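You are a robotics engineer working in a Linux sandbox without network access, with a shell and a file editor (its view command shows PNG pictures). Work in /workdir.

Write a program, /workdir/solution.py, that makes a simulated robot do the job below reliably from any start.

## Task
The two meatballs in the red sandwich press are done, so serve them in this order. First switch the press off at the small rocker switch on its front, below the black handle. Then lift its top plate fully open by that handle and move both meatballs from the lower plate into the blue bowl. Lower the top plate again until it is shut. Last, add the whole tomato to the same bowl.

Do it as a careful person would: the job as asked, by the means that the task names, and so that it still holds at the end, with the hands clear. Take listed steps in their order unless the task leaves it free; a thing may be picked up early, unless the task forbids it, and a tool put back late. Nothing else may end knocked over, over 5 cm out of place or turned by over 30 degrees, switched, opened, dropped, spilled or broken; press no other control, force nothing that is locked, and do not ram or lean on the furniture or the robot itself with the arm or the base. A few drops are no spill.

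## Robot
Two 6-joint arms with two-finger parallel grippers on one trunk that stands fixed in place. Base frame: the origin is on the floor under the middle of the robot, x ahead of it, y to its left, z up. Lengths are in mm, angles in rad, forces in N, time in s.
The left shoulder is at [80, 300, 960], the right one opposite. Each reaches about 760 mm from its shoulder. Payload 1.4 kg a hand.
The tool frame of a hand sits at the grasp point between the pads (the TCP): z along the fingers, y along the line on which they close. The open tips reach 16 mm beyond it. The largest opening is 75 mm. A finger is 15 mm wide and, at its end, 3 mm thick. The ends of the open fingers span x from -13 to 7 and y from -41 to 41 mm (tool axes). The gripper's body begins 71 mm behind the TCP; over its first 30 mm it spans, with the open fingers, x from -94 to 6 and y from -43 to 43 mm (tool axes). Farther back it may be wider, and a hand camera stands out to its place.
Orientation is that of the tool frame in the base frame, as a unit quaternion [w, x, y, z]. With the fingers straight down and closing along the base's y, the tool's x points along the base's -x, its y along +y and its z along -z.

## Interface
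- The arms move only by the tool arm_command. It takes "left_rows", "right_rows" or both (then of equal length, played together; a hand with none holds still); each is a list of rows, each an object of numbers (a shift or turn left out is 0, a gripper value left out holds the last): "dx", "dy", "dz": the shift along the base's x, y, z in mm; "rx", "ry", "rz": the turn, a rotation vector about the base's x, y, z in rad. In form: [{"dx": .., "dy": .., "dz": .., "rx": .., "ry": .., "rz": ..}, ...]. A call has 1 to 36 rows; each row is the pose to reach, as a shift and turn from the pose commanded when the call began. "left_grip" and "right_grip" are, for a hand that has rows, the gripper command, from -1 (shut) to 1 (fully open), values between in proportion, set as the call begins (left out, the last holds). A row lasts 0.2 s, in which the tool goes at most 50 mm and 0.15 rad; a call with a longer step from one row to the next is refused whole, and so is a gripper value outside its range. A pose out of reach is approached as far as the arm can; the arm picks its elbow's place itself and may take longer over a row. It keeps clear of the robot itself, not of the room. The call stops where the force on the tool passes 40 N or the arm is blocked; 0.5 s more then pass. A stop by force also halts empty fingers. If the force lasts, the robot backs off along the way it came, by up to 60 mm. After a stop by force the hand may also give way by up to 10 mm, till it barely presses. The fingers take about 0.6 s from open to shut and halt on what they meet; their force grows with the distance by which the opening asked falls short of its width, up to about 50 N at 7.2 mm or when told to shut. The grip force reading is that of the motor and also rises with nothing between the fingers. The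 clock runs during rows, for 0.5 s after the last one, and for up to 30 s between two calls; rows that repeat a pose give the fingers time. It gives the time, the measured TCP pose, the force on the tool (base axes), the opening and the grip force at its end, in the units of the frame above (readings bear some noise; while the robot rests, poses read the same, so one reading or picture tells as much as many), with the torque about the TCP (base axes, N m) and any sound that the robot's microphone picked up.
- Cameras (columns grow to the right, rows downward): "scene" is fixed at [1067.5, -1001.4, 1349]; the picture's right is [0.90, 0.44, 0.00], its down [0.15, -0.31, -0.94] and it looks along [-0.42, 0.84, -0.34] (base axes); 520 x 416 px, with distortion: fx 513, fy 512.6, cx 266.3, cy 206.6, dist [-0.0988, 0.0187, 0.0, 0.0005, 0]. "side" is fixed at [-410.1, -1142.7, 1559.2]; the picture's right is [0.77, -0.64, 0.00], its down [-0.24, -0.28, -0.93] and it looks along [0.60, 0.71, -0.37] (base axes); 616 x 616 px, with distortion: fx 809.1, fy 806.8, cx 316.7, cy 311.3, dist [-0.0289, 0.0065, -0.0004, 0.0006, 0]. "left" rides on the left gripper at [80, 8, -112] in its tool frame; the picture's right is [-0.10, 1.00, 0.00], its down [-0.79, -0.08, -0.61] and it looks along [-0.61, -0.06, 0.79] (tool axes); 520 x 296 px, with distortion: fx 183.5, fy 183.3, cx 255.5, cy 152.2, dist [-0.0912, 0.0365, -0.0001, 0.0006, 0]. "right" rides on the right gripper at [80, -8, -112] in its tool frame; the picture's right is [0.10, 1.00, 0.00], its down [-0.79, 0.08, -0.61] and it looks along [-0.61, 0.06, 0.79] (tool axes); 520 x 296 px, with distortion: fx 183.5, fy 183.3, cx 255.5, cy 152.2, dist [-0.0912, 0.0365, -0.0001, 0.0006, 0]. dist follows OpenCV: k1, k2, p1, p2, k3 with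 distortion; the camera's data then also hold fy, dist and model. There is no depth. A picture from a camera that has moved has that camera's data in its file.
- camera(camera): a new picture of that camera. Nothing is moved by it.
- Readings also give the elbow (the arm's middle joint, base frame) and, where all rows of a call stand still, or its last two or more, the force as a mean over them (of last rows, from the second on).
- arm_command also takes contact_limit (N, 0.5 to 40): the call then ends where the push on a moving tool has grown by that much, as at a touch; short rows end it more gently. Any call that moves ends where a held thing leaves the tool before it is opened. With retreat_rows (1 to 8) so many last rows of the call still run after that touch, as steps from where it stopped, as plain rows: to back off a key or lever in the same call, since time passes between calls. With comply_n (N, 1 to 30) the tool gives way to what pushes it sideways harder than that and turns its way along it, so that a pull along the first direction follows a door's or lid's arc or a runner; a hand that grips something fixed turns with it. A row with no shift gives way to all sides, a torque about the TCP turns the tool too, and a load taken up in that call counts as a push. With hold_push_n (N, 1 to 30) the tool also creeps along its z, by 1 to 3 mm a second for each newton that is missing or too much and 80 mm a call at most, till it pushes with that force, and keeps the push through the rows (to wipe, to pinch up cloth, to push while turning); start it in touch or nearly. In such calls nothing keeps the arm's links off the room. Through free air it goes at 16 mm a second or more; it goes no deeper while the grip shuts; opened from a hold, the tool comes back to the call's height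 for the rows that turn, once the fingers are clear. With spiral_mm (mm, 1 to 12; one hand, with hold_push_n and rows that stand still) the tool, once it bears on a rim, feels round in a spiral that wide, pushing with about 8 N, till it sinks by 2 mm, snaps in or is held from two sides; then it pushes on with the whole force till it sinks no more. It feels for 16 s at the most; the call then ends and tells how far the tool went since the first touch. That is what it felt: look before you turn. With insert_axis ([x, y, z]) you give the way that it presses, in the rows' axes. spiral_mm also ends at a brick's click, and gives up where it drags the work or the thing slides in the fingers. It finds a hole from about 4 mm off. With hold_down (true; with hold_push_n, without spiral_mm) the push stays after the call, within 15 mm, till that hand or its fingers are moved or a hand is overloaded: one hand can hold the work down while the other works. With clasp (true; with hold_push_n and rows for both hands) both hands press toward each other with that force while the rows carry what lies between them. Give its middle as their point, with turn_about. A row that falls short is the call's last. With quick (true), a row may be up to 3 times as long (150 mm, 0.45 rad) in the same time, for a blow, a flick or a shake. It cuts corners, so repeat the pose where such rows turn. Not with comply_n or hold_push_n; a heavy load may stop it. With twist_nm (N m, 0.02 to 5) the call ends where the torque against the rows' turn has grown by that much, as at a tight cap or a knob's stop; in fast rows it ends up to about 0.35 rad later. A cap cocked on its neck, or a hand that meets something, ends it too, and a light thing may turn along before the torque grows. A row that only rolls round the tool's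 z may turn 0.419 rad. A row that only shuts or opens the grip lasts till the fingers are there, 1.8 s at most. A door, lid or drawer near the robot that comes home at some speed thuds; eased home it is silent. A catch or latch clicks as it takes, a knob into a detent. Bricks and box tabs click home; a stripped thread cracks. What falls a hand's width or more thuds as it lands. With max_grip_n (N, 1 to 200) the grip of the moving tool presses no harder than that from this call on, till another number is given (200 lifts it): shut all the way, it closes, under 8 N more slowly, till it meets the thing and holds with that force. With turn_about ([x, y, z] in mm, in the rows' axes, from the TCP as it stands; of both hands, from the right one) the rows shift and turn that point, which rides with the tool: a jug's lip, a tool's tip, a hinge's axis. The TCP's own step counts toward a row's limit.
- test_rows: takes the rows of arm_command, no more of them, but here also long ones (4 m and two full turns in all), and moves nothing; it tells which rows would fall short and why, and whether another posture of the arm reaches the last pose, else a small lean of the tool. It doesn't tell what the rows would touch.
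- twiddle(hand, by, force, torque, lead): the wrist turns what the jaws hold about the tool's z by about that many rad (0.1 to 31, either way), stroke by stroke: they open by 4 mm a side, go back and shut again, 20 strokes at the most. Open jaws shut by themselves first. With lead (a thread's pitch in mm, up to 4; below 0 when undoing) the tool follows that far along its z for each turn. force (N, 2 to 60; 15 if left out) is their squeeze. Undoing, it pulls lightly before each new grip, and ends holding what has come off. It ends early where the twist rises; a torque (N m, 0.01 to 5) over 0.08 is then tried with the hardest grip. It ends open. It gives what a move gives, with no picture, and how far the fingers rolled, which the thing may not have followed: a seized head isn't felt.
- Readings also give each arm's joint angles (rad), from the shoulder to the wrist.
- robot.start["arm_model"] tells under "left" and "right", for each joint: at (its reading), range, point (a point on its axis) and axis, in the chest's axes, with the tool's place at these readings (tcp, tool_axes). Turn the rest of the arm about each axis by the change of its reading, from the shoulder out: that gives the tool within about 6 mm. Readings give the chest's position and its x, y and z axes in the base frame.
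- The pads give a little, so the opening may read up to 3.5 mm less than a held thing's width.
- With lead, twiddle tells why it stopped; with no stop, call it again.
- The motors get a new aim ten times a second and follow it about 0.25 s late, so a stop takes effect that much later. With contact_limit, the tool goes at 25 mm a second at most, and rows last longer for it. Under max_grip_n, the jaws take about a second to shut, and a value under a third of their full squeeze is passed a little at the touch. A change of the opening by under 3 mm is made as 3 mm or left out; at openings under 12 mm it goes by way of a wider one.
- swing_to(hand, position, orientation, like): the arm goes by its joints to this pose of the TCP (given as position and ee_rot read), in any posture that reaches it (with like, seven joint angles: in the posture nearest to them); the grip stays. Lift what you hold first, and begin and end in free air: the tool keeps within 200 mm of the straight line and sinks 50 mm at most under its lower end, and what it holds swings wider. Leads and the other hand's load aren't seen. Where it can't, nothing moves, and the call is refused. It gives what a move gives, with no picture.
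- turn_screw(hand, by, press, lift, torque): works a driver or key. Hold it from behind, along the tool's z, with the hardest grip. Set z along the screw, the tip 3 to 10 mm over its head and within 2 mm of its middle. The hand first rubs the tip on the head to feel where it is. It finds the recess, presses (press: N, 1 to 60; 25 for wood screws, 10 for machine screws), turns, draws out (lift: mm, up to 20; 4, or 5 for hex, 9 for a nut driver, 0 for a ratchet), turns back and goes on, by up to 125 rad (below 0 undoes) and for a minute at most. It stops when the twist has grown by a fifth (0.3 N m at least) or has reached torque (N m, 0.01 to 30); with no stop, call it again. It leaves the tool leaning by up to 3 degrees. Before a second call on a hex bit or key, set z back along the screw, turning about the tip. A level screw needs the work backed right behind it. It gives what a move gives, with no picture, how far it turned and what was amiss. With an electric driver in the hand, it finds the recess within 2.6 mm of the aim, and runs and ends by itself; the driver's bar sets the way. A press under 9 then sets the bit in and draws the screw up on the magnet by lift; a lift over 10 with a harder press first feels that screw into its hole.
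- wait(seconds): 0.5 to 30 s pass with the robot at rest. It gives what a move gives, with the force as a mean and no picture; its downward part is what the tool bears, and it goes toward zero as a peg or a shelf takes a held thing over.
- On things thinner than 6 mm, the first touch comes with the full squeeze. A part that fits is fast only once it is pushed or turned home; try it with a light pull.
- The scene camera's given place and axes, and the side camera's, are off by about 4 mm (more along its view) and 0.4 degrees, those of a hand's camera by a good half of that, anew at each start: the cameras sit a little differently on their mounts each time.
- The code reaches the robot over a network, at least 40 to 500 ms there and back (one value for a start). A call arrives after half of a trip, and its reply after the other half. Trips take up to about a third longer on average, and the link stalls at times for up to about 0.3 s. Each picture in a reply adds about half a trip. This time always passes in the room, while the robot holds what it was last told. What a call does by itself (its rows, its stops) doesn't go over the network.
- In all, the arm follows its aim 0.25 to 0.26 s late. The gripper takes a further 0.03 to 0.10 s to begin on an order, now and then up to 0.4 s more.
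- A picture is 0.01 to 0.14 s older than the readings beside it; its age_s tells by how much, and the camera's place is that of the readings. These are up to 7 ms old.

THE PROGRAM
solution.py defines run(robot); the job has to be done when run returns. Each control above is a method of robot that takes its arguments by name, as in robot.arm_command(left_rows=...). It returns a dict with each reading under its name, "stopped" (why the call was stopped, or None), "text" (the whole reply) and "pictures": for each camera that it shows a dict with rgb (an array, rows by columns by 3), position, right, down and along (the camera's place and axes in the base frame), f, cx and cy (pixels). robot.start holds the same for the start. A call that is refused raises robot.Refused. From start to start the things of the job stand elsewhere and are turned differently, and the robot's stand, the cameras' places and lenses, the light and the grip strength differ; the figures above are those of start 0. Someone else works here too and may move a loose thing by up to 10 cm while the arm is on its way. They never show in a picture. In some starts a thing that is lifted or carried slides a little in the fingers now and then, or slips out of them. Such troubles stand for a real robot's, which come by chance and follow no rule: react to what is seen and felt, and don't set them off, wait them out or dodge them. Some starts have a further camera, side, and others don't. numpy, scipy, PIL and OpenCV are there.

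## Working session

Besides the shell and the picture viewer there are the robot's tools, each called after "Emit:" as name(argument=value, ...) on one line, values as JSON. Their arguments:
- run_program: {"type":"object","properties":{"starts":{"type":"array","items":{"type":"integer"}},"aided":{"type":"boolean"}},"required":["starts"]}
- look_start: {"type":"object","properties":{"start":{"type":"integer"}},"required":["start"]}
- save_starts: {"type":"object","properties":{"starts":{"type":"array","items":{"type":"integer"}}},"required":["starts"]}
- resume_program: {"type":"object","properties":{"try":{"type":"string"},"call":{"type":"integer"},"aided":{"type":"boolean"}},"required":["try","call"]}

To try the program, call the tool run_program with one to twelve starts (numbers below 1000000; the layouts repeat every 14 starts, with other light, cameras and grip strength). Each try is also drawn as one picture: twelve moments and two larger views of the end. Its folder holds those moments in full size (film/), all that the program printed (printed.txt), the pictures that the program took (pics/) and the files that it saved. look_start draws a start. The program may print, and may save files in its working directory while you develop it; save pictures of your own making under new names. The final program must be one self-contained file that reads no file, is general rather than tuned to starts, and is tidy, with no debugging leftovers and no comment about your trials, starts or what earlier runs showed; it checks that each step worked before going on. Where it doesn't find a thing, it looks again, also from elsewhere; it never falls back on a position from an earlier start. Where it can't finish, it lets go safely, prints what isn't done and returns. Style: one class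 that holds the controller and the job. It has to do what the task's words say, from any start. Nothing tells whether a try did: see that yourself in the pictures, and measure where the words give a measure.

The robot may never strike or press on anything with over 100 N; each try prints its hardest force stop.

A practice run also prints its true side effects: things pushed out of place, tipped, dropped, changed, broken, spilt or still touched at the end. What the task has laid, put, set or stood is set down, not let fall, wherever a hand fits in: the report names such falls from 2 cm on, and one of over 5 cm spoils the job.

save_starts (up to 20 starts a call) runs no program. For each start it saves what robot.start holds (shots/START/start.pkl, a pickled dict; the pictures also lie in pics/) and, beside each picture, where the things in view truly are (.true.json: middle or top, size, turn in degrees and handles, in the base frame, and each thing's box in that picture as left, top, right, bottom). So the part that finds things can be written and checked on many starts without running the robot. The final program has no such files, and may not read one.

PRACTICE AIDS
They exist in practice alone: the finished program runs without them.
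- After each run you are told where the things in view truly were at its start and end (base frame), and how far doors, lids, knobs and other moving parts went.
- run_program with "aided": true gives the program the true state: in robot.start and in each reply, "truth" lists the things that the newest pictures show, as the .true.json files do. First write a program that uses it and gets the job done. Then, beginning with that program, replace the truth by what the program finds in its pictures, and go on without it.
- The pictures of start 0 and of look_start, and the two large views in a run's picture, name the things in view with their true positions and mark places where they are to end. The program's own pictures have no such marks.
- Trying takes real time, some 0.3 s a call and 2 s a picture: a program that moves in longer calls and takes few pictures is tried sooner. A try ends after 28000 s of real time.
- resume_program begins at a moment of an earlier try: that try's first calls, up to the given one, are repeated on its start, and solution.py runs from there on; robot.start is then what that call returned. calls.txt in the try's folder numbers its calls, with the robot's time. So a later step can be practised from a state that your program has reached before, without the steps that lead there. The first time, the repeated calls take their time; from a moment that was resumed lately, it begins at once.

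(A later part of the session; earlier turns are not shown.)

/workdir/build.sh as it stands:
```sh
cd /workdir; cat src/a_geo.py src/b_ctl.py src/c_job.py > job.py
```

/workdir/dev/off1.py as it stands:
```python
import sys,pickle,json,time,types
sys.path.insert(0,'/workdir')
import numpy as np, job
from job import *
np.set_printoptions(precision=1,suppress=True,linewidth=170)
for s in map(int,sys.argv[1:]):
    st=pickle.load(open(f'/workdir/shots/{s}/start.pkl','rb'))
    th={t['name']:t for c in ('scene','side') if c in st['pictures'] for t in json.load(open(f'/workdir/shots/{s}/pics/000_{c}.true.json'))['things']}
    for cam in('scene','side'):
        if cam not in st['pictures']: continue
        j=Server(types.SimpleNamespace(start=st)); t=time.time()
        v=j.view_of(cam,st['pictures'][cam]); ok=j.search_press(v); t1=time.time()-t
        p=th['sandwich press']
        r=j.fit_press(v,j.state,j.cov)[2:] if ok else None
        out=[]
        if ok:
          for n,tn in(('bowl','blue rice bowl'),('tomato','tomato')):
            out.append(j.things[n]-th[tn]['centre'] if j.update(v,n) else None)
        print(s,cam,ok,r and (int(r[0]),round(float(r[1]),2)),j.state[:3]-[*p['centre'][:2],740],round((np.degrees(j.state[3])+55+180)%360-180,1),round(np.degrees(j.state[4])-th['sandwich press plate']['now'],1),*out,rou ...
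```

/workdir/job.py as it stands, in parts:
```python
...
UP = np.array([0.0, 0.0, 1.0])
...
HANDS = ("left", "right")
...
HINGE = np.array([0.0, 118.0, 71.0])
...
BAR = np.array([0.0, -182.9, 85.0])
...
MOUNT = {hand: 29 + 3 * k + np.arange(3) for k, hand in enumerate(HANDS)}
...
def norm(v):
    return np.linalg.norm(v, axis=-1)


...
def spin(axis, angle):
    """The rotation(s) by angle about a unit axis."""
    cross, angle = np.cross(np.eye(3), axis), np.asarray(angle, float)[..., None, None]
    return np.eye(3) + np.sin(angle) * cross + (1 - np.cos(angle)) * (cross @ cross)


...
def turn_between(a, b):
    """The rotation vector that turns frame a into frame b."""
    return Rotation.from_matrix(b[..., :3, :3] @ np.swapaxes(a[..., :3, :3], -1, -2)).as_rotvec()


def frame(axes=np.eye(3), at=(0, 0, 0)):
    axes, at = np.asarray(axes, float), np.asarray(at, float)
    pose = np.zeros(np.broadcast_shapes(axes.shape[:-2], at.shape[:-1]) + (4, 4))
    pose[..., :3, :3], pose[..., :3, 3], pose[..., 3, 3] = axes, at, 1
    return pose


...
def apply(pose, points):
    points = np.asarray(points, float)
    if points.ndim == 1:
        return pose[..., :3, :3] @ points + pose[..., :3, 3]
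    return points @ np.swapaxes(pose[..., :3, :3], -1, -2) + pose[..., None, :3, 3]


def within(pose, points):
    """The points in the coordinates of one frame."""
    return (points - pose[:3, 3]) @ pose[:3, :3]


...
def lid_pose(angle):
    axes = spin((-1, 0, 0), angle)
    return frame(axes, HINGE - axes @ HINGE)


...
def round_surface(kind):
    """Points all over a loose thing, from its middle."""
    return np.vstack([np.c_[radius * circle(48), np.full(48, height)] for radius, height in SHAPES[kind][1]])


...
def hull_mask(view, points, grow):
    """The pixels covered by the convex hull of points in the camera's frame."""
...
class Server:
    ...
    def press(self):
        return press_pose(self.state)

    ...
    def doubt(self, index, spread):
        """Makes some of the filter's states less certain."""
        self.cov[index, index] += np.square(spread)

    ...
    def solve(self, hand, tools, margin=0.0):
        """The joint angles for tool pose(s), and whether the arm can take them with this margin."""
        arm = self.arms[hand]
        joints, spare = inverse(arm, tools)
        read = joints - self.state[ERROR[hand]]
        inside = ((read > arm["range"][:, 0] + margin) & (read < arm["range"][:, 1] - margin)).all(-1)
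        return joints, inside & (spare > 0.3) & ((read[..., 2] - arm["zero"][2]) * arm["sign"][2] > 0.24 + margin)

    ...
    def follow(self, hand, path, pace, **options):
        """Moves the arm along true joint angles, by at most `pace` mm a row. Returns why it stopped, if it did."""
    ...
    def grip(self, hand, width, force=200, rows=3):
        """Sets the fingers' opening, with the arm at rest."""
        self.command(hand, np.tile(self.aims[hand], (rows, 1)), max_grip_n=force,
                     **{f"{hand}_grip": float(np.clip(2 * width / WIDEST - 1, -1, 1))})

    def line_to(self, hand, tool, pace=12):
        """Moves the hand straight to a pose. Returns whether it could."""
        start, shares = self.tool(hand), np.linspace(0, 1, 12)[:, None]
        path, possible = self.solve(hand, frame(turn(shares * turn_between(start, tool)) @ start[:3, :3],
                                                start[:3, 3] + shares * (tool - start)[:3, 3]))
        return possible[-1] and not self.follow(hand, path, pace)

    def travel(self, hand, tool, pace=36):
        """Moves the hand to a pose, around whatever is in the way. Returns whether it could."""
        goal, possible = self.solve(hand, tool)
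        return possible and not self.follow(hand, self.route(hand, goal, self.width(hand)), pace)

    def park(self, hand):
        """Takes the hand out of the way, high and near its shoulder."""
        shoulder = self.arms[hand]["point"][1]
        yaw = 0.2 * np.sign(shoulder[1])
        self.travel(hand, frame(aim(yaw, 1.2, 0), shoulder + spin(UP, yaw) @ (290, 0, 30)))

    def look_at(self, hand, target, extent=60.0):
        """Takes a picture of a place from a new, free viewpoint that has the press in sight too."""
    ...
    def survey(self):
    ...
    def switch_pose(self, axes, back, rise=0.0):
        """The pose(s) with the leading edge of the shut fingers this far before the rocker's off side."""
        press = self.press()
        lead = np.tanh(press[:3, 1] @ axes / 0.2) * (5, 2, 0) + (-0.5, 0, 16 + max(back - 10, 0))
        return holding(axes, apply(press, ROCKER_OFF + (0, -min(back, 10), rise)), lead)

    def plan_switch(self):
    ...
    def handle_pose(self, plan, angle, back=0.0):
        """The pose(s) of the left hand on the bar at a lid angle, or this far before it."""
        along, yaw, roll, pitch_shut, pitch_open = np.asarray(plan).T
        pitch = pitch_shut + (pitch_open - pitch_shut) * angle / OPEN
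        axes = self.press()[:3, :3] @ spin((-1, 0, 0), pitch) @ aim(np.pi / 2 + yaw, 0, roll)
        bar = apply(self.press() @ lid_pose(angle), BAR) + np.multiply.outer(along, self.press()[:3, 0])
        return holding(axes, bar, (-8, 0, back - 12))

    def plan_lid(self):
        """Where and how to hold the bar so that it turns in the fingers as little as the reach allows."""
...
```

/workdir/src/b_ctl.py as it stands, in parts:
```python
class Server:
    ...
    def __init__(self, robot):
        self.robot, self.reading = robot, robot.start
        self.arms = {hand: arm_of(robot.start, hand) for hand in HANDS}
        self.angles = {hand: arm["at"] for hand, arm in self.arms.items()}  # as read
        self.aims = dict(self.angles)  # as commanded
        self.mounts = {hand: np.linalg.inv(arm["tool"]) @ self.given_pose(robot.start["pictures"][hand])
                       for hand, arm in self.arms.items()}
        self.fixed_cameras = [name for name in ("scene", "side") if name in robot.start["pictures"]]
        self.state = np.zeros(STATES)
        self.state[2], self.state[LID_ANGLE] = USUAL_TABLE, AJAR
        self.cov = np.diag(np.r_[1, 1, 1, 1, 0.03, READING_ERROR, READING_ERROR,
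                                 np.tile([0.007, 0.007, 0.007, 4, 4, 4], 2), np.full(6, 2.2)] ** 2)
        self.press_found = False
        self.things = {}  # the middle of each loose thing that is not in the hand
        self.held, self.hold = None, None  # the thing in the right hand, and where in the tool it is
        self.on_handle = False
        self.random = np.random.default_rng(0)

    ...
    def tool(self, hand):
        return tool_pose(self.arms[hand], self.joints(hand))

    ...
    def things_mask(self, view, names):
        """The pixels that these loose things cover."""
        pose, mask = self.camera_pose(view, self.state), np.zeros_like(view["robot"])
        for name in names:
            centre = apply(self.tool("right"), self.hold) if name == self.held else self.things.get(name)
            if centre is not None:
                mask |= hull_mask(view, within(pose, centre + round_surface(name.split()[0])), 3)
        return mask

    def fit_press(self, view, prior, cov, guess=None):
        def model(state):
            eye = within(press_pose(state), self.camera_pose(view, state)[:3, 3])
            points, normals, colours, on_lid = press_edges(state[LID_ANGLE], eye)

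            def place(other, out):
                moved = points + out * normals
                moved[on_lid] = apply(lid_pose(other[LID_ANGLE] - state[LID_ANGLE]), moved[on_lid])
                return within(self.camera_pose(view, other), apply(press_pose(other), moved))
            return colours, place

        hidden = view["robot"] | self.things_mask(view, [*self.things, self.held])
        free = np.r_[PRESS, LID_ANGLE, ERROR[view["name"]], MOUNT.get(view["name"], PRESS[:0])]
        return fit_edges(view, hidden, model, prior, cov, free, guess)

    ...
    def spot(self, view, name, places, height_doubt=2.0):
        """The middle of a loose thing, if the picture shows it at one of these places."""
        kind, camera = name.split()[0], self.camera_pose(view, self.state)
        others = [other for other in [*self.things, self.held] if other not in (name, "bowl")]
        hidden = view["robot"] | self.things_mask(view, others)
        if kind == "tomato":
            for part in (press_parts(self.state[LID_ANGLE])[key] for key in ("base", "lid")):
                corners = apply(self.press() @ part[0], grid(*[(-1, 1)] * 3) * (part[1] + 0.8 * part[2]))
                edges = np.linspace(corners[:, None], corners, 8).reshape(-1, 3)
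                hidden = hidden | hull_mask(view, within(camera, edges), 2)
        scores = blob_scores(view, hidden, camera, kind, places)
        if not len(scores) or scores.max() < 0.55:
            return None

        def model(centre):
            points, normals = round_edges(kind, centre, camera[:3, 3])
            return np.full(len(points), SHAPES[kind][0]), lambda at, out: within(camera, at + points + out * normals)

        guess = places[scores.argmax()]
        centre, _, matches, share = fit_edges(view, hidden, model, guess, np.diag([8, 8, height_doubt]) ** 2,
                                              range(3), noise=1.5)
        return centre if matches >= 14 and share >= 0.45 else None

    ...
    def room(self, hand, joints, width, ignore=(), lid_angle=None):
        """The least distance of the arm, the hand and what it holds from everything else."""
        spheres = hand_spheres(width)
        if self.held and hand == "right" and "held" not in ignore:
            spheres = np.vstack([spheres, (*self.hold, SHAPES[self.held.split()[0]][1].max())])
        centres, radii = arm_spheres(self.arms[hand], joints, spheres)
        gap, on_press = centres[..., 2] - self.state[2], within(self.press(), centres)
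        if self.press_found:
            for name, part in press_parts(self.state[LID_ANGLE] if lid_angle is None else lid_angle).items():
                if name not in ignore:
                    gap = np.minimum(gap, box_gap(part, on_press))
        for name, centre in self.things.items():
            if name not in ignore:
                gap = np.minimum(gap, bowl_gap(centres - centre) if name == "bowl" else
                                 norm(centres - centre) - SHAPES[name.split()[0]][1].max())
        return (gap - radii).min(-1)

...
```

```bash
cd /workdir; python - <<'E'
import re
p='src/b_ctl.py';s=open(p).read()
s=s.replace('''            centre = apply(self.tool("right"), self.hold) if name == self.held else self.things.get(name)
            if centre is not None:
                mask |= hull_mask(view, within(pose, centre + round_surface(name.split()[0])), 3)
''','''            centre = apply(self.tool("right"), self.hold) if name == self.held else self.things[name]
            mask |= hull_mask(view, within(pose, centre + round_surface(name.split()[0])), 3)
''')
s=s.replace('[*self.things, self.held])','self.things)').replace('[*self.things, self.held] if','self.things if')
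s=s.replace('''            if name not in ignore:
                gap = np.minimum(gap, bowl''','''            if name not in ignore and name != self.held:
                gap = np.minimum(gap, bowl''')
s=s.replace("# the middle of each loose thing that is not in the hand","# the middle of each loose thing, where it was last seen")
open(p,'w').write(s)
E
sh build.sh; wc job.py; python dev/off1.py $(seq 0 19)
```

```text
  904  6014 47836 job.py
0 scene True (266, 0.97) [ 1.2  7.5 -2.1] -0.3 -0.2 [ 0.4  7.2 -4.2] [ 3.4  3.4 -2.4] 2.7 0.1
0 side False None [-629. -171.    0.] 55.0 0.6 2.6 0.0
1 scene True (263, 0.96) [-13.2  -4.5   6.8] 0.1 0.3 [-12.3  -3.    3.1] [-12.5  -4.    4.1] 2.7 0.1
1 side True (221, 0.98) [-0.2 -0.5 -3.6] 0.1 -0.1 [-0.5 -0.3 -4.3] [-0.3  0.8 -4.5] 2.7 0.1
2 scene True (195, 0.97) [-7.8 -0.2 -0.5] 0.2 -0.0 None [-5.9 -1.2 -2.3] 2.6 0.1
2 side True (236, 0.93) [-1.   1.7 -4.7] 0.1 0.1 [ 0.3  0.7 -5.2] [-0.4  1.8 -5.7] 2.7 0.1
3 scene True (226, 0.91) [-11.8  -0.5  -4.9] 0.1 0.1 [-13.2  -1.7  -6.6] [-9.8 -1.7 -5.7] 2.8 0.1
3 side True (188, 0.85) [-0.  -1.4  3.7] 0.0 0.1 [ 0.2 -2.5  2.9] [0.  0.3 2.8] 1.8 0.1
4 scene True (267, 0.98) [-1.4  0.6  1.4] 0.1 0.1 [ 0.5 -0.6 -0.1] [ 1.3 -1.7  0.8] 2.7 0.1
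4 side True (116, 0.97) [ 3.6  2.9 -3.6] -0.5 0.1 None [-0.2 -2.2 -2.7] 2.7 0.1
5 scene True (102, 1.0) [  9.2  17.1 -15.4] 1.0 1.0 None [  4.7   8.3 -13. ] 2.5 0.1
5 side True (184, 0.98) [ 4.   2.  -6.4] 0.2 -0.4 [ 3.2  2.3 -7.3] [ 3.7  2.8 -7.5] 2.5 0.1
6 scene True (254, 0.95) [ 3.  -2.1  0.5] -0.1 -0.2 [ 3.1 -1.5 -1.4] [ 5.8 -6.4 -0.1] 2.6 0.1
6 side True (229, 0.98) [ 1.6  1.2 -1.4] 0.3 0.1 [ 2.9  0.9 -2.3] [ 3.2  1.4 -2.2] 2.6 0.1
7 scene True (265, 0.95) [ 0.2  4.7 -0.5] -0.2 0.0 [ 0.6  3.  -1.6] [ 0.8  3.9 -1.3] 2.7 0.1
7 side True (233, 1.0) [-1.1  4.5  1.9] 0.0 -0.3 [-0.9  3.3  0.6] [-0.5  4.6  1. ] 2.6 0.1
8 scene True (260, 0.92) [-5.5  2.9 -6. ] 0.1 0.1 [-2.6  2.4 -6.6] [-2.4  0.9 -6.9] 2.7 0.1
8 side True (236, 0.89) [-3.5  6.3 -0.8] 0.0 0.3 [-3.4  4.7 -1.5] [-3.5  6.3 -1.8] 2.8 0.1
9 scene True (161, 0.97) [ -5.7 -20.8   5.8] -0.6 -0.2 [ -8.8 -23.5   5.1] [ -3.6 -23.    5.3] 2.8 0.1
9 side True (91, 0.94) [ 29.9  39.9 -17.6] -1.0 0.5 [ 48.8  22.2 -18.9] [ 20.8  11.2 -15. ] 2.8 0.1
10 scene True (227, 0.96) [-8.6 -2.   6.3] 0.3 -0.1 [-5.9 -0.7  3.8] [-4.9 -4.   5. ] 2.8 0.1
10 side True (215, 0.97) [-1.8 -3.3  2. ] 0.2 0.3 [-0.9 -3.   1.2] [-1.1 -2.8  1.6] 2.0 0.1
11 scene True (176, 0.92) [ 0.9  2.2 -5.4] -0.4 -0.1 [ 0.3  3.4 -8. ] [ 0.7  0.3 -6.2] 2.8 0.1
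11 side True (92, 0.96) [ -9.2 -20.2  12.6] -0.4 -0.5 [-13.2  -7.8   8.4] [-11.8 -14.1  11.7] 2.7 0.1
12 scene True (259, 0.96) [-7.9 -2.5  0.4] 0.0 -0.0 [-6.5  6.4 -5. ] [-5.  -4.6 -0.8] 2.8 0.1
12 side True (205, 0.96) [-0.  -4.4 -4.8] -0.1 0.1 [-1.4 -4.7 -5.7] [-1.4 -3.6 -5.7] 2.9 0.1
13 scene True (210, 1.0) [ -3.7  11.2 -11.9] -0.2 0.2 [ -2.7  12.8 -15.2] [ -4.1   8.5 -12. ] 2.8 0.1
13 side True (221, 0.99) [-2.4  6.9  0.5] 0.1 -0.1 [-3.2  8.3 -0.2] [-2.6  9.1 -0.3] 2.8 0.1
14 scene True (258, 0.95) [ -4.3  13.8 -10.2] -0.4 0.1 [ -4.6  16.6 -13.5] [ -3.6  10.9 -10. ] 2.7 0.1
14 side True (198, 0.99) [-0.4  0.5 -2.8] 0.1 0.5 [-0.1  1.7 -3.7] [-0.3  2.1 -3.3] 2.9 0.1
15 scene True (190, 0.93) [-0.4  1.   4.8] -0.2 -0.2 [-0.3  1.1  1.9] [ 2.5 -1.4  3.9] 2.8 0.1
15 side True (235, 0.89) [3.8 0.  0.7] -0.0 -0.2 [ 4.1 -0.6  0.1] [ 4.3  0.5 -0.4] 2.9 0.1
16 scene True (235, 0.84) [-2.1 -7.5 -0.8] 0.4 0.1 [ 1.8 -7.6 -1.5] [ 0.9 -8.7 -2.5] 2.8 0.1
16 side True (233, 0.99) [-0.6  0.8 -4.4] 0.2 -0.2 [ 1.   1.  -4.6] [ 1.4  1.  -5.2] 2.9 0.1
17 scene True (262, 0.97) [-6.2  6.1  7.2] 0.1 -0.2 [-3.4  5.6  5.8] [-2.2  6.1  6.3] 2.9 0.1
17 side True (200, 0.98) [ 3.2  1.5 -3.5] -0.1 -0.8 [ 2.1  1.4 -4.9] [ 1.9  4.4 -4.5] 1.9 0.1
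18 scene True (217, 0.9) [ -4.4   4.3 -13.1] 0.4 -0.1 [ -3.7   6.4 -15. ] [ -2.2  -0.3 -13.6] 2.8 0.1
18 side True (184, 0.99) [-2.1 -2.1 -3.5] -0.2 0.6 [-2.3 -2.1 -4.4] [-2.8 -0.4 -4. ] 2.9 0.1
19 scene True (92, 0.94) [ 7.7 30.8 -2.2] -0.3 -0.1 [2.3 5.9 2. ] [ 3.6 10.4 -0.3] 2.8 0.1
19 side True (189, 0.95) [-0.2  2.1 -1. ] -0.1 -0.1 [-0.7  1.5 -1.9] [-0.5  2.7 -2.2] 2.9 0.1
```

```bash
cd /workdir; wc -l src/*; cat > dev/wrap.py <<'E'
import sys,pickle,time,traceback,re
sys.path.insert(0,'/workdir')
import numpy as np, cv2, job
from job import *
np.set_printoptions(precision=1,suppress=True,linewidth=200)
LOG=[];VIEWS=[]
class Spy:
    def __init__(s,r): s.r=r; s.start=r.start; s.Refused=r.Refused; LOG.append(('start',{},r.start)); s.truth={}; s.note(r.start); s.npic=0
    def note(s,o):
        s.now=o.get('truth',[])
        for t in s.now: s.truth[t['name']]=t
    def __getattr__(s,name):
        def f(**k):
            o=getattr(s.r,name)(**k); LOG.append((name,k,o)); s.note(o)
            if name!='camera':
                h='left' if 'left_rows' in k else 'right'
                extra=[l for l in o['text'].split('\n') if not re.match(r'(clock|left|right|chest)',l)]
                print(f"[{len(LOG)-1}] t={o['clock']} {h} n={len(k.get(h+'_rows',[]))} p={np.array(o[h+'_position'])} F={np.array(o[h+'_contact_force'])} w={o[h+'_grip_width']} f={o[h+'_finger_force']}",*extra, o['stopped'] or '')
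            return o
        return f
def true_press(truth):
    t=truth.get('sandwich press')
    return None if t is None else frame(spin(UP,np.radians(t['yaw'])),[*t['centre'][:2],t['foot_top_z'][0]])
class Dbg(Server):
    def fit_press(s,*a,**k):
        r=super().fit_press(*a,**k); s.fits=getattr(s,'fits',[])+[(int(r[2]),round(float(r[3]),2))]; return r
    def look(s,cam):
        s.fits=[]; before=s.state.copy(); cov=s.cov.copy(); t=time.process_time()
        T0=np.linalg.inv(s.press())@s.tool(cam) if cam in HANDS else None
        v=super().look(cam); v['n']=len(LOG)-1
        VIEWS.append(dict(n=v['n'],name=cam,before=before,cov=cov,state=s.state.copy(),things=dict(s.things),held=s.held,hold=s.hold,angles=dict(s.angles),reading={k:x for k,x in s.reading.items() if k!='pictures'},aligned=v['aligned']))
        msg=f"[{v['n']}] look {cam} {s.fits} lid={np.degrees(s.state[4]):.1f}"
        tr=s.robot.truth
        if 'sandwich press plate' in tr: msg+=f" (true {tr['sandwich press plate']['now']}, sw {tr.get('sandwich press switch',{}).get('now')})"
        if cam in HANDS:
            T=np.linalg.inv(s.press())@s.tool(cam)
            msg+=f" tool@press {T[:3,3]} jump {T[:3,3]-T0[:3,3]} {np.degrees(turn_between(T0,T))} mount {s.state[MOUNT[cam]]}"
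        print(msg,f'cpu {time.process_time()-t:.1f}')
        return v
    def spot(s,view,name,places,*a,**k):
        c=super().spot(view,name,places,*a,**k); P=true_press(s.robot.truth); msg=''
        if c is not None:
            msg=f'@press {within(s.press(),c)}'
            cand=[t for t in s.robot.now if name.split()[0] in t['name']]
            if cand and P is not None:
                e=[within(s.press(),c)-within(P,np.array(t['centre'])) for t in cand]; msg+=f' err {min(e,key=norm)}'
        print('    spot',name,view['name'],msg or None); return c
def finish():
    pickle.dump(LOG,open('log.pkl','wb')); pickle.dump(VIEWS,open('views.pkl','wb'))
E
cat > solution.py <<'E'
import sys; sys.path.insert(0,'/workdir/dev')
from wrap import *
def run(robot):
    j=Dbg(Spy(robot))
    try:
        j.survey()
        axes=j.plan_switch(); print('axes',axes*100)
        j.grip('right',0)
        j.travel('right',j.switch_pose(axes,70)); j.look('right')
        for back in (30,10,10):
            j.line_to('right',j.switch_pose(axes,back)); j.look('right')
        for back in (4,0,-3,-6,-9,-12,-16):
            j.line_to('right',j.switch_pose(axes,back),4); j.look('right'); j.look('scene')
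            if j.robot.truth['sandwich press switch']['now']<0: break
        j.line_to('right',j.switch_pose(axes,10)); j.look('right')
        j.line_to('right',j.switch_pose(axes,70)); j.look('right')
        j.park('right')
        plan=j.plan_lid(); print('plan',plan[0],np.degrees(plan[1:]))
        j.look_at('left',apply(j.press(),BAR),100)
        j.travel('left',j.handle_pose(plan,j.state[4],50)); j.look('left')
        for back in (25,0,0):
            j.line_to('left',j.handle_pose(plan,j.state[4],back)); j.look('left')
        j.grip('left',0,15,6); j.look('left'); j.on_handle=True
        a=j.state[4]
        def swing(a,b):
            path=j.solve('left',np.array([j.handle_pose(plan,x) for x in np.linspace(a,b,10)]))[0]
            j.follow('left',path,14)
            tip=within(j.press(),apply(j.tool('left'),(-8,0,-12)))-HINGE
            j.state[4]=np.arctan2(tip[2],-tip[1])-0.047; j.doubt(4,0.05)
            print('  asked',np.degrees(b),'hand angle',np.degrees(j.state[4]),'radius',norm(tip[1:]),'u',tip[0])
            j.look('scene'); j.look('left')
            bar=apply(j.press()@lid_pose(j.state[4]),BAR+(plan[0],0,0)); print('  bar in tool',within(j.tool('left'),bar))
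        for b in np.radians([20,40,60,80,95,100,103]):
            swing(a,b); a=b
        j.look_at('right',apply(j.press(),(0,-60,70)),90)
        j.look_at('right',apply(j.press(),(60,-60,70)),30)
        j.look_at('right',apply(j.press(),(-60,-60,70)),30)
        j.look_at('right',apply(j.press(),(0,0,150)),130)
        j.park('right')
        for b in np.radians([80,60,40,20,10]):
            swing(a,b); a=b
        j.grip('left',75)
    except Exception: traceback.print_exc(file=sys.stdout)
    finally: finish()
E
```

```text
  479 src/a_geo.py
  377 src/b_ctl.py
   48 src/c_job.py
  904 total
```

Emit:
run_program(starts=[1], aided=true)

```text
start 1: the program ran to its end; ended at 117 s after 102 calls; force stops 0; side effects: none; picture: runs/004_start1/film.png
truly, at the start (base frame, mm): sandwich press switch middle [580.0, -48.0, 767.0], turned to 7.0 degrees (shut -7.0, open 7.0); sandwich press plate middle [614.0, 110.0, 854.0], turned to 8.6 degrees (shut 0.0, open 100.0); meatball middle [645.0, 6.0, 815.0], turned 73.0 degrees; blue rice bowl middle [779.0, -182.0, 768.0], turned -90.0 degrees; meatball middle [546.0, 136.0, 815.0], turned -87.0 degrees; tomato middle [526.0, -210.0, 766.0], turned -122.0 degrees; sandwich press middle [629.0, 121.0, 774.0], turned -55.0 degrees; sandwich press cord middle [757.0, 281.0, 775.0]
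truly, at the end (base frame, mm): sandwich press switch middle [580.0, -48.0, 767.0], turned to 7.0 degrees (shut -7.0, open 7.0); sandwich press plate middle [614.0, 110.0, 853.0], turned to 8.5 degrees (shut 0.0, open 100.0); meatball middle [643.0, 5.0, 815.0], turned 73.0 degrees; blue rice bowl middle [779.0, -182.0, 768.0], turned -90.0 degrees; meatball middle [546.0, 136.0, 815.0], turned -87.0 degrees; tomato middle [526.0, -210.0, 766.0], turned -122.0 degrees; sandwich press middle [629.0, 121.0, 774.0], turned -55.0 degrees; sandwich press cord middle [757.0, 281.0, 775.0]
truly, parts that move: sandwich press switch turns from -7 (shut) to 7 (open) degrees: 7 at the start, 7 to 7 on the way, 7 at the end; sandwich press plate turns from 0 (shut) to 100 (open) degrees: 8.6 at the start, 8.4 to 100 on the way, 8.5 at the end
F=[ 0.6  2.1 -0.2] w=0.0 f=40.5 
[85] look right [(139, 0.93)] lid=101.8 (true 100.0, sw 7.0) tool@press [ -30.7 -200.7  278.4] jump [1.8 1.1 1.7] [ 0.4 -0.2 -0.3] mount [ 1.8 -0.1  2.6] cpu 0.1
[86] t=99.4 right n=14 p=[ 375.5 -363.2  998.8] F=[7.4 0.3 2.2] w=0.0 f=39.3 
[87] t=102.2 left n=11 p=[ 693.7  190.1 1102.8] F=[ 6.4 -1.5  0.3] w=19.7 f=13.2 
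  asked 80.0 hand angle 80.35766482894851 radius 295.720717836854 u -30.528228895552076
[88] look scene [(208, 0.98)] lid=79.4 (true 78.9, sw 7.0) cpu 0.1
[89] look left [(50, 0.85)] lid=79.3 (true 78.9, sw 7.0) tool@press [-20.7  91.7 364.5] jump [-1.1  0.3  2.1] [ 0.2 -0.3  0. ] mount [-1.3  0.9  0.5] cpu 0.2
  bar in tool [ -4.5  -1.2 -18.2]
[90] t=105.6 left n=10 p=[ 611.4  132.3 1066.5] F=[ 6.8 -2.2 -0.5] w=19.2 f=10.8 
  asked 59.99999999999999 hand angle 59.778200217500135 radius 291.7804819610966 u -31.68371149680397
[91] look scene [(180, 0.98)] lid=57.9 (true 57.6, sw 7.0) cpu 0.1
[92] look left [(46, 0.88)] lid=57.8 (true 57.6, sw 7.0) tool@press [-20.   -9.8 327.6] jump [ 0.8 -2.2 -0.1] [ 0.1 -0.1 -0.3] mount [-1.3  0.9  0.5] cpu 0.2
  bar in tool [ -4.   -1.2 -23.1]
[93] t=108.8 left n=10 p=[540.1  81.2 990.5] F=[ 2.4 -0.5 -2.6] w=19.2 f=10.5 
  asked 40.0 hand angle 36.988965741347855 radius 287.8813684799092 u -30.69062528391023
[94] look scene [(124, 0.98)] lid=35.7 (true 35.6, sw 7.0) cpu 0.1
[95] look left [(46, 0.85)] lid=35.7 (true 35.5, sw 7.0) tool@press [-20.8 -93.9 252.5] jump [-1.2  0.7 -0.4] [0.2 0.2 0.1] mount [-1.3  0.9  0.5] cpu 0.2
  bar in tool [ -1.7  -0.8 -26.4]
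[96] t=112.0 left n=10 p=[499.3  53.1 906.3] F=[ 7.7 -0.6 -2.3] w=19.4 f=12.4 
  asked 20.0 hand angle 17.91246128115563 radius 286.9126415281274 u -31.146607187471236
[97] look scene [(187, 0.96)] lid=17.0 (true 17.0, sw 7.0) cpu 0.1
[98] look left [(85, 0.92)] lid=17.0 (true 17.0, sw 7.0) tool@press [ -23.2 -141.4  167.6] jump [-3.2  0.1 -2.7] [ 0.2 -0.   0.6] mount [-1.5  0.9  0.4] cpu 0.2
  bar in tool [  0.3  -0.7 -25.7]
[99] t=114.1 left n=5 p=[488.2  45.4 863.7] F=[7.3 3.1 0.1] w=19.4 f=11.7 
  asked 10.0 hand angle 8.81700800053554 radius 287.1173484220479 u -33.565268092472444
[100] look scene [(212, 0.96)] lid=8.6 (true 8.5, sw 7.0) cpu 0.1
[101] look left [(65, 0.83)] lid=8.5 (true 8.5, sw 7.0) tool@press [ -22.2 -156.1  126.5] jump [ 0.4 -2.  -0.5] [ 0.2 -0.1 -0.1] mount [-1.5  0.8  0.4] cpu 0.1
  bar in tool [ -1.6  -0.  -22.9]
[102] t=117.3 left n=3 p=[489.2  46.5 862.8] F=[ 0.7 -0.4 -0.4] w=75.1 f=0.0
```

```bash
cd /workdir; head -n 125 runs/004_start1/printed.txt
```

```text
[1] look scene [] lid=8.0 (true 8.6, sw 7.0) cpu 0.0
[2] look scene [(264, 0.96)] lid=8.8 (true 8.6, sw 7.0) cpu 0.1
[3] look side [(220, 0.97)] lid=8.8 (true 8.6, sw 7.0) cpu 0.2
    spot bowl scene @press [334.  -50.1  25. ] err [-0.3  0.9 -3. ]
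    spot tomato scene @press [ 213.8 -273.8   25. ] err [ 1.8  0.4 -1. ]
[4] t=6.1 right n=10 p=[ 422.9  -96.1 1044.2] F=[ 0.6 -0.8 -3.1] w=75.1 f=0.1 
[5] look right [(201, 1.0)] lid=8.8 (true 8.6, sw 7.0) tool@press [  60.9 -297.8  301.3] jump [  0.  -11.4  -3.6] [-1.5  0.6 -0.4] mount [-0.1 -0.1  0.7] cpu 0.2
[6] t=9.3 right n=11 p=[ 626.9 -259.9  905.9] F=[-6.2 -0.3 -0.1] w=75.1 f=0.1 
[7] look right [(152, 0.87)] lid=8.6 (true 8.6, sw 7.0) tool@press [ 309.5 -223.   163.8] jump [-0.4  0.2 -1. ] [-0.5  0.2 -0. ] mount [-0.4 -0.1  1. ] cpu 0.1
    spot bowl right @press [334.9 -50.   26. ] err [ 0.7  0.9 -2. ]
[8] t=11.9 right n=8 p=[ 435.  -200.1  959.6] F=[6.1 1.2 1.5] w=75.1 f=0.1 
[9] look right [(172, 0.98)] lid=8.6 (true 8.6, sw 7.0) tool@press [ 152.7 -346.7  218. ] jump [-0.   2.3  0.6] [ 0.4  0.3 -0. ] mount [-0.5 -0.1  1. ] cpu 0.1
    spot tomato right @press [ 211.8 -274.3   24.1] err [-0.2 -0.  -1.9]
axes [[ 57.1 -41.   71.1]
 [-82.1 -28.6  49.5]
 [ -0.  -86.6 -50. ]]
[10] t=14.1 right n=3 p=[ 433.6 -200.4  959.1] F=[ 3.3  1.3 -0.5] w=0.0 f=40.2 
[11] t=18.7 right n=20 p=[516.3 -88.6 800.8] F=[ 0.9 -0.7  3.9] w=0.0 f=40.0 
[12] look right [(83, 0.55)] lid=8.6 (true 8.6, sw 7.0) tool@press [ 114.3 -214.5   54.1] jump [ 3.3 -1.3 -0.5] [-0.4 -0.3 -0.9] mount [-0.4 -0.1  1.1] cpu 0.2
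[13] t=20.7 right n=5 p=[541.9 -61.6 783.3] F=[-4.4 -2.   4.7] w=0.0 f=40.0 
[14] look right [(76, 0.53)] lid=8.6 (true 8.6, sw 7.0) tool@press [ 106.3 -177.4   36.2] jump [-1.8  0.9  0.5] [-0.  -0.   0.2] mount [-0.2 -0.1  1.3] cpu 0.1
[15] t=22.2 right n=3 p=[557.8 -54.8 771.3] F=[-3.1 -2.   2.6] w=0.0 f=40.6 
[16] look right [(74, 0.52)] lid=8.6 (true 8.6, sw 7.0) tool@press [ 108.  -160.8   24.1] jump [-3.1 -0.   0.2] [-0.1 -0.   0.4] mount [-0.  -0.1  1.4] cpu 0.1
[17] t=23.6 right n=2 p=[558.2 -57.2 770.6] F=[-1.8  0.4  0.1] w=0.0 f=39.6 
[18] look right [(79, 0.55)] lid=8.6 (true 8.6, sw 7.0) tool@press [ 109.5 -162.4   22.9] jump [-2.2 -0.2 -0.2] [-0.1 -0.   0.1] mount [ 0.  -0.1  1.4] cpu 0.1
[19] t=25.2 right n=4 p=[564.1 -53.5 772.5] F=[-2.9 -1.7  3.1] w=0.0 f=39.7 
[20] look right [(75, 0.53)] lid=8.6 (true 8.6, sw 7.0) tool@press [ 110.4 -154.8   25. ] jump [-0.6  0.2  0.3] [ 0.  -0.1 -0. ] mount [ 0.  -0.1  1.5] cpu 0.1
[21] look scene [(259, 0.95)] lid=8.7 (true 8.6, sw 7.0) cpu 0.1
[22] t=27.0 right n=3 p=[565.6 -51.7 770.6] F=[-3.  -2.4  2. ] w=0.0 f=39.8 
[23] look right [(78, 0.56)] lid=8.6 (true 8.6, sw 7.0) tool@press [ 110.6 -152.7   23.3] jump [0.3 0.9 1.1] [ 0.2 -0.1 -0.1] mount [ 0.  -0.1  1.4] cpu 0.1
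[24] look scene [(260, 0.95)] lid=8.6 (true 8.6, sw 7.0) cpu 0.1
[25] t=28.7 right n=3 p=[567.4 -49.8 769.1] F=[-2.7 -2.5  3. ] w=0.0 f=39.6 
[26] look right [(83, 0.6)] lid=8.6 (true 8.5, sw 7.0) tool@press [ 111.1 -150.5   21.4] jump [0.2 0.6 0.8] [ 0.2 -0.  -0.1] mount [ 0.  -0.1  1.4] cpu 0.1
[27] look scene [(258, 0.95)] lid=8.6 (true 8.5, sw 7.0) cpu 0.1
[28] t=30.4 right n=3 p=[569.2 -47.9 767.1] F=[-4.5 -3.6  2.7] w=0.0 f=40.1 
[29] look right [(75, 0.55)] lid=8.6 (true 8.5, sw 7.0) tool@press [ 110.9 -147.9   19.2] jump [-0.2  0.1 -0.1] [ 0.  -0.  -0.1] mount [ 0.  -0.1  1.4] cpu 0.1
[30] look scene [(259, 0.96)] lid=8.6 (true 8.5, sw 7.0) cpu 0.1
[31] t=32.4 right n=4 p=[569.9 -47.5 766.4] F=[-5.4 -3.5  3.1] w=0.0 f=40.6 
[32] look right [(80, 0.58)] lid=8.6 (true 8.5, sw 7.0) tool@press [ 111.1 -147.7   17.9] jump [-1.1  0.6  0.5] [ 0.1 -0.   0.1] mount [ 0.  -0.1  1.4] cpu 0.1
[33] look scene [(258, 0.96)] lid=8.6 (true 8.5, sw 7.0) cpu 0.1
[34] t=34.3 right n=4 p=[572.4 -45.9 763. ] F=[-6.6 -4.3  4.8] w=0.0 f=39.9 
[35] look right [(82, 0.6)] lid=8.6 (true 8.5, sw 7.0) tool@press [ 111.5 -144.3   14.5] jump [-1.1  0.5  0.7] [0.1 0.  0. ] mount [ 0.  -0.1  1.4] cpu 0.1
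[36] look scene [(257, 0.95)] lid=8.6 (true 8.5, sw 7.0) cpu 0.1
[37] t=36.5 right n=5 p=[574.5 -44.6 762.8] F=[-7.1 -5.7  0.9] w=0.0 f=39.9 
[38] look right [(79, 0.59)] lid=8.6 (true 8.5, sw 7.0) tool@press [ 112.1 -142.5   13.6] jump [-0.8  0.2  0.1] [ 0. -0. -0.] mount [ 0.  -0.1  1.4] cpu 0.1
[39] look scene [(257, 0.96)] lid=8.6 (true 8.5, sw 7.0) cpu 0.1
[40] t=38.2 right n=3 p=[563.5 -50.8 773.9] F=[ 2.2  1.4 -5.9] w=0.0 f=40.0 
[41] look right [(83, 0.59)] lid=8.6 (true 8.5, sw 7.0) tool@press [ 109.5 -154.6   24.9] jump [-1.8  0.2  0.8] [ 0.1 -0.   0.1] mount [-0.  -0.1  1.4] cpu 0.1
[42] t=40.7 right n=8 p=[525.8 -78.  830.3] F=[ 4.   3.5 -6.1] w=0.0 f=40.0 
[43] look right [(92, 0.7)] lid=8.6 (true 8.5, sw 7.0) tool@press [ 107.4 -199.6   82.8] jump [-2.2  1.2  4. ] [0.5 0.1 0.1] mount [ 0.1 -0.1  1.5] cpu 0.1
[44] t=46.5 right n=24 p=[ 382.1 -357.4 1004.4] F=[ 0.8  0.6 -1.8] w=0.0 f=40.4 
plan -30.0 [-16. -90.   5.  15.]
[45] t=49.6 left n=12 p=[ 307.4   46.2 1062.8] F=[ 1.1 -0.9 -0.4] w=75.1 f=0.0 
[46] look left [(150, 0.92)] lid=8.6 (true 8.5, sw 7.0) tool@press [-123.9 -307.6  327.2] jump [-3.3 -8.1  3.7] [-0.3 -0.7  1.7] mount [-0.   0.9  1.1] cpu 0.2
[47] t=56.0 left n=27 p=[432.6  24.8 865.3] F=[ 0.2 -0.3  1.8] w=75.1 f=0.0 
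[48] look left [(91, 0.83)] lid=8.6 (true 8.5, sw 7.0) tool@press [ -33.3 -219.2  130.6] jump [-0.5 -3.9 -4.3] [ 0.   0.1 -0.5] mount [-0.3  1.   0.8] cpu 0.2
[49] t=57.8 left n=4 p=[458.   34.7 867.1] F=[-3.3  0.4  1.9] w=75.1 f=0.1 
[50] look left [(95, 0.9)] lid=8.6 (true 8.5, sw 7.0) tool@press [ -26.4 -193.9  131.9] jump [-0.1 -2.1 -0.5] [ 0.1  0.1 -0.2] mount [-0.4  1.   0.8] cpu 0.1
[51] t=59.5 left n=4 p=[483.2  44.2 865.2] F=[-2.2  1.4  2.3] w=75.1 f=0.0 
[52] look left [(88, 0.97)] lid=8.6 (true 8.5, sw 7.0) tool@press [ -19.1 -167.8  130. ] jump [-0.2 -1.1 -0.9] [ 0.1  0.1 -0.1] mount [-0.4  1.   0.8] cpu 0.1
[53] t=60.7 left n=2 p=[482.1  44.3 861.4] F=[ 0.6  0.4 -1.9] w=75.1 f=0.1 
[54] look left [(79, 0.88)] lid=8.6 (true 8.5, sw 7.0) tool@press [ -20.6 -167.6  125.4] jump [-0.9 -0.1 -1.3] [0.1 0.2 0. ] mount [-0.4  1.   0.8] cpu 0.1
[55] t=66.8 left n=6 p=[482.7  42.8 864.1] F=[ 0.7 -0.4 -0.9] w=20.5 f=11.6 
[56] look left [(68, 0.83)] lid=8.6 (true 8.4, sw 7.0) tool@press [ -19.8 -167.3  127.9] jump [-0.4 -0.3 -0.4] [ 0.1 -0.   0. ] mount [-0.4  1.   0.8] cpu 0.1
[57] t=69.0 left n=7 p=[491.9  49.9 904.6] F=[-2.1 -0.2 -7.7] w=20.8 f=12.2 
  asked 20.0 hand angle 16.58746626311229 radius 298.92138837428854 u -31.648269008083894
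[58] look scene [(203, 0.98)] lid=16.4 (true 16.3, sw 7.0) cpu 0.1
[59] look left [(92, 0.95)] lid=16.3 (true 16.3, sw 7.0) tool@press [ -24.7 -154.4  166.1] jump [-4.2  0.7 -2.1] [-0.   0.3  0.2] mount [-0.8  1.   0.5] cpu 0.1
  bar in tool [ -1.5  -0.9 -13.7]
[60] t=72.7 left n=10 p=[539.7  83.4 998.7] F=[-4.3  0.1 -4.3] w=20.0 f=16.1 
  asked 40.0 hand angle 37.5675186506316 radius 293.18484379337923 u -34.47281095769024
[61] look scene [(123, 0.97)] lid=37.4 (true 37.2, sw 7.0) cpu 0.1
[62] look left [(39, 0.78)] lid=37.4 (true 37.2, sw 7.0) tool@press [-24.1 -96.1 260.6] jump [-0.5  0.4  2. ] [ 0.2 -0.2  0.1] mount [-1.2  1.   0.3] cpu 0.2
  bar in tool [ -1.2  -1.3 -17.9]
[63] t=75.9 left n=10 p=[ 609.5  132.6 1065.4] F=[-8.3  1.1 -1.8] w=19.7 f=13.1 
  asked 59.99999999999999 hand angle 59.21448196482119 radius 292.4915817011559 u -33.31759337918006
[64] look scene [(179, 0.98)] lid=57.9 (true 57.6, sw 7.0) cpu 0.1
[65] look left [(45, 0.88)] lid=57.9 (true 57.6, sw 7.0) tool@press [-21.5 -12.4 327.7] jump [ 1.  -1.9  0.8] [ 0.1 -0.  -0.3] mount [-1.2  1.   0.3] cpu 0.2
  bar in tool [ -3.4  -1.8 -20. ]
[66] t=79.2 left n=10 p=[ 690.4  190.2 1100.7] F=[-6.9  0.4 -1.7] w=19.4 f=12.8 
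  asked 80.0 hand angle 79.62506723760706 radius 298.29230452295764 u -30.659140813312916
[67] look scene [(206, 0.97)] lid=78.3 (true 77.8, sw 7.0) cpu 0.1
[68] look left [(49, 0.88)] lid=78.3 (true 77.8, sw 7.0) tool@press [-19.4  86.5 363.3] jump [ 0.3 -0.8 -1. ] [-0.1  0.  -0.1] mount [-1.3  0.9  0.3] cpu 0.2
  bar in tool [ -5.7  -1.3 -18.8]
[69] t=82.0 left n=8 p=[ 754.2  235.9 1104.3] F=[-8.9  0.6 -3.6] w=19.7 f=14.4 
  asked 95.0 hand angle 94.58382026705554 radius 302.09903972392783 u -28.672110837816184
[70] look scene [(217, 0.96)] lid=94.0 (true 93.3, sw 7.0) cpu 0.1
[71] look left [(50, 0.94)] lid=94.0 (true 93.3, sw 7.0) tool@press [-19.6 167.  365.2] jump [-2.   1.7 -3.2] [-0.1  0.2  0.2] mount [-1.2  0.9  0.3] cpu 0.2
  bar in tool [ -5.9  -1.4 -17.2]
[72] t=83.9 left n=3 p=[ 773.4  249.2 1100.5] F=[-8.9  0.5 -2.7] w=20.0 f=15.3 
  asked 100.0 hand angle 99.71015433357023 radius 300.6411995466051 u -29.82308813245507
[73] look scene [(213, 0.96)] lid=98.8 (true 98.1, sw 7.0) cpu 0.1
[74] look left [(45, 0.83)] lid=98.8 (true 98.1, sw 7.0) tool@press [-19.3 191.  361.5] jump [-0.4 -0.7 -0.7] [-0.  -0.  -0.1] mount [-1.2  0.9  0.4] cpu 0.2
  bar in tool [ -6.5  -1.2 -16.2]
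[75] t=85.7 left n=3 p=[ 785.5  257.9 1097. ] F=[-12.5   0.2  -3.9] w=20.0 f=14.6 
  asked 103.0 hand angle 102.6151149420895 radius 301.13495610347746 u -29.264586945217378
[76] look scene [(215, 0.96)] lid=101.8 (true 100.0, sw 7.0) cpu 0.1
[77] look left [(47, 0.87)] lid=101.8 (true 100.0, sw 7.0) tool@press [-19.3 206.  357.8] jump [-1.  -0.5 -1.1] [-0.1  0.1  0. ] mount [-1.2  0.9  0.4] cpu 0.2
  bar in tool [ -6.7  -1.2 -15.9]
[78] t=89.6 right n=13 p=[458.5 -27.  969.2] F=[-5.7 -3.9 -1.6] w=0.0 f=40.5 
[79] look right [(126, 0.87)] lid=101.8 (true 100.0, sw 7.0) tool@press [  29.2 -231.8  227.8] jump [ 0.9 -1.9  3.5] [ 0.4 -0.3 -0.2] mount [ 0.8 -0.1  2. ] cpu 0.2
[80] t=91.2 right n=3 p=[467.4   8.3 928.4] F=[-4.4 -3.8  1.6] w=0.0 f=40.2 
[81] look right [(115, 0.87)] lid=101.8 (true 100.0, sw 7.0) tool@press [   6.  -203.5  186.2] jump [-0.9  0.5 -1.9] [-0.  -0.   0.1] mount [ 1.2 -0.1  2.4] cpu 0.1
[82] t=93.3 right n=5 p=[425.  127.7 908.9] F=[ -8.1 -11.6  -2.7] w=0.0 f=39.9 
[83] look right [(133, 0.91)] lid=101.8 (true 100.0, sw 7.0) tool@press [-118.1 -168.6  166. ] jump [-7.4 -2.4 -1.9] [0.  0.2 0.3] mount [ 1.7 -0.1  2.5] cpu 0.1
[84] t=95.7 right n=7 p=[ 449.5   36.5 1021.7] F=[ 0.6  2.1 -0.2] w=0.0 f=40.5 
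[85] look right [(139, 0.93)] lid=101.8 (true 100.0, sw 7.0) tool@press [ -30.7 -200.7  278.4] jump [1.8 1.1 1.7] [ 0.4 -0.2 -0.3] mount [ 1.8 -0.1  2.6] cpu 0.1
[86] t=99.4 right n=14 p=[ 375.5 -363.2  998.8] F=[7.4 0.3 2.2] w=0.0 f=39.3 
[87] t=102.2 left n=11 p=[ 693.7  190.1 1102.8] F=[ 6.4 -1.5  0.3] w=19.7 f=13.2 
  asked 80.0 hand angle 80.35766482894851 radius 295.720717836854 u -30.528228895552076
[88] look scene [(208, 0.98)] lid=79.4 (true 78.9, sw 7.0) cpu 0.1
[89] look left [(50, 0.85)] lid=79.3 (true 78.9, sw 7.0) tool@press [-20.7  91.7 364.5] jump [-1.1  0.3  2.1] [ 0.2 -0.3  0. ] mount [-1.3  0.9  0.5] cpu 0.2
  bar in tool [ -4.5  -1.2 -18.2]
[90] t=105.6 left n=10 p=[ 611.4  132.3 1066.5] F=[ 6.8 -2.2 -0.5] w=19.2 f=10.8 
  asked 59.99999999999999 hand angle 59.778200217500135 radius 291.7804819610966 u -31.68371149680397
[91] look scene [(180, 0.98)] lid=57.9 (true 57.6, sw 7.0) cpu 0.1
[92] look left [(46, 0.88)] lid=57.8 (true 57.6, sw 7.0) tool@press [-20.   -9.8 327.6] jump [ 0.8 -2.2 -0.1] [ 0.1 -0.1 -0.3] mount [-1.3  0.9  0.5] cpu 0.2
  bar in tool [ -4.   -1.2 -23.1]
[93] t=108.8 left n=10 p=[540.1  81.2 990.5] F=[ 2.4 -0.5 -2.6] w=19.2 f=10.5 
  asked 40.0 hand angle 36.988965741347855 radius 287.8813684799092 u -30.69062528391023
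[94] look scene [(124, 0.98)] lid=35.7 (true 35.6, sw 7.0) cpu 0.1
[95] look left [(46, 0.85)] lid=35.7 (true 35.5, sw 7.0) tool@press [-20.8 -93.9 252.5] jump [-1.2  0.7 -0.4] [0.2 0.2 0.1] mount [-1.3  0.9  0.5] cpu 0.2
  bar in tool [ -1.7  -0.8 -26.4]
[96] t=112.0 left n=10 p=[499.3  53.1 906.3] F=[ 7.7 -0.6 -2.3] w=19.4 f=12.4 
  asked 20.0 hand angle 17.91246128115563 radius 286.9126415281274 u -31.146607187471236
```

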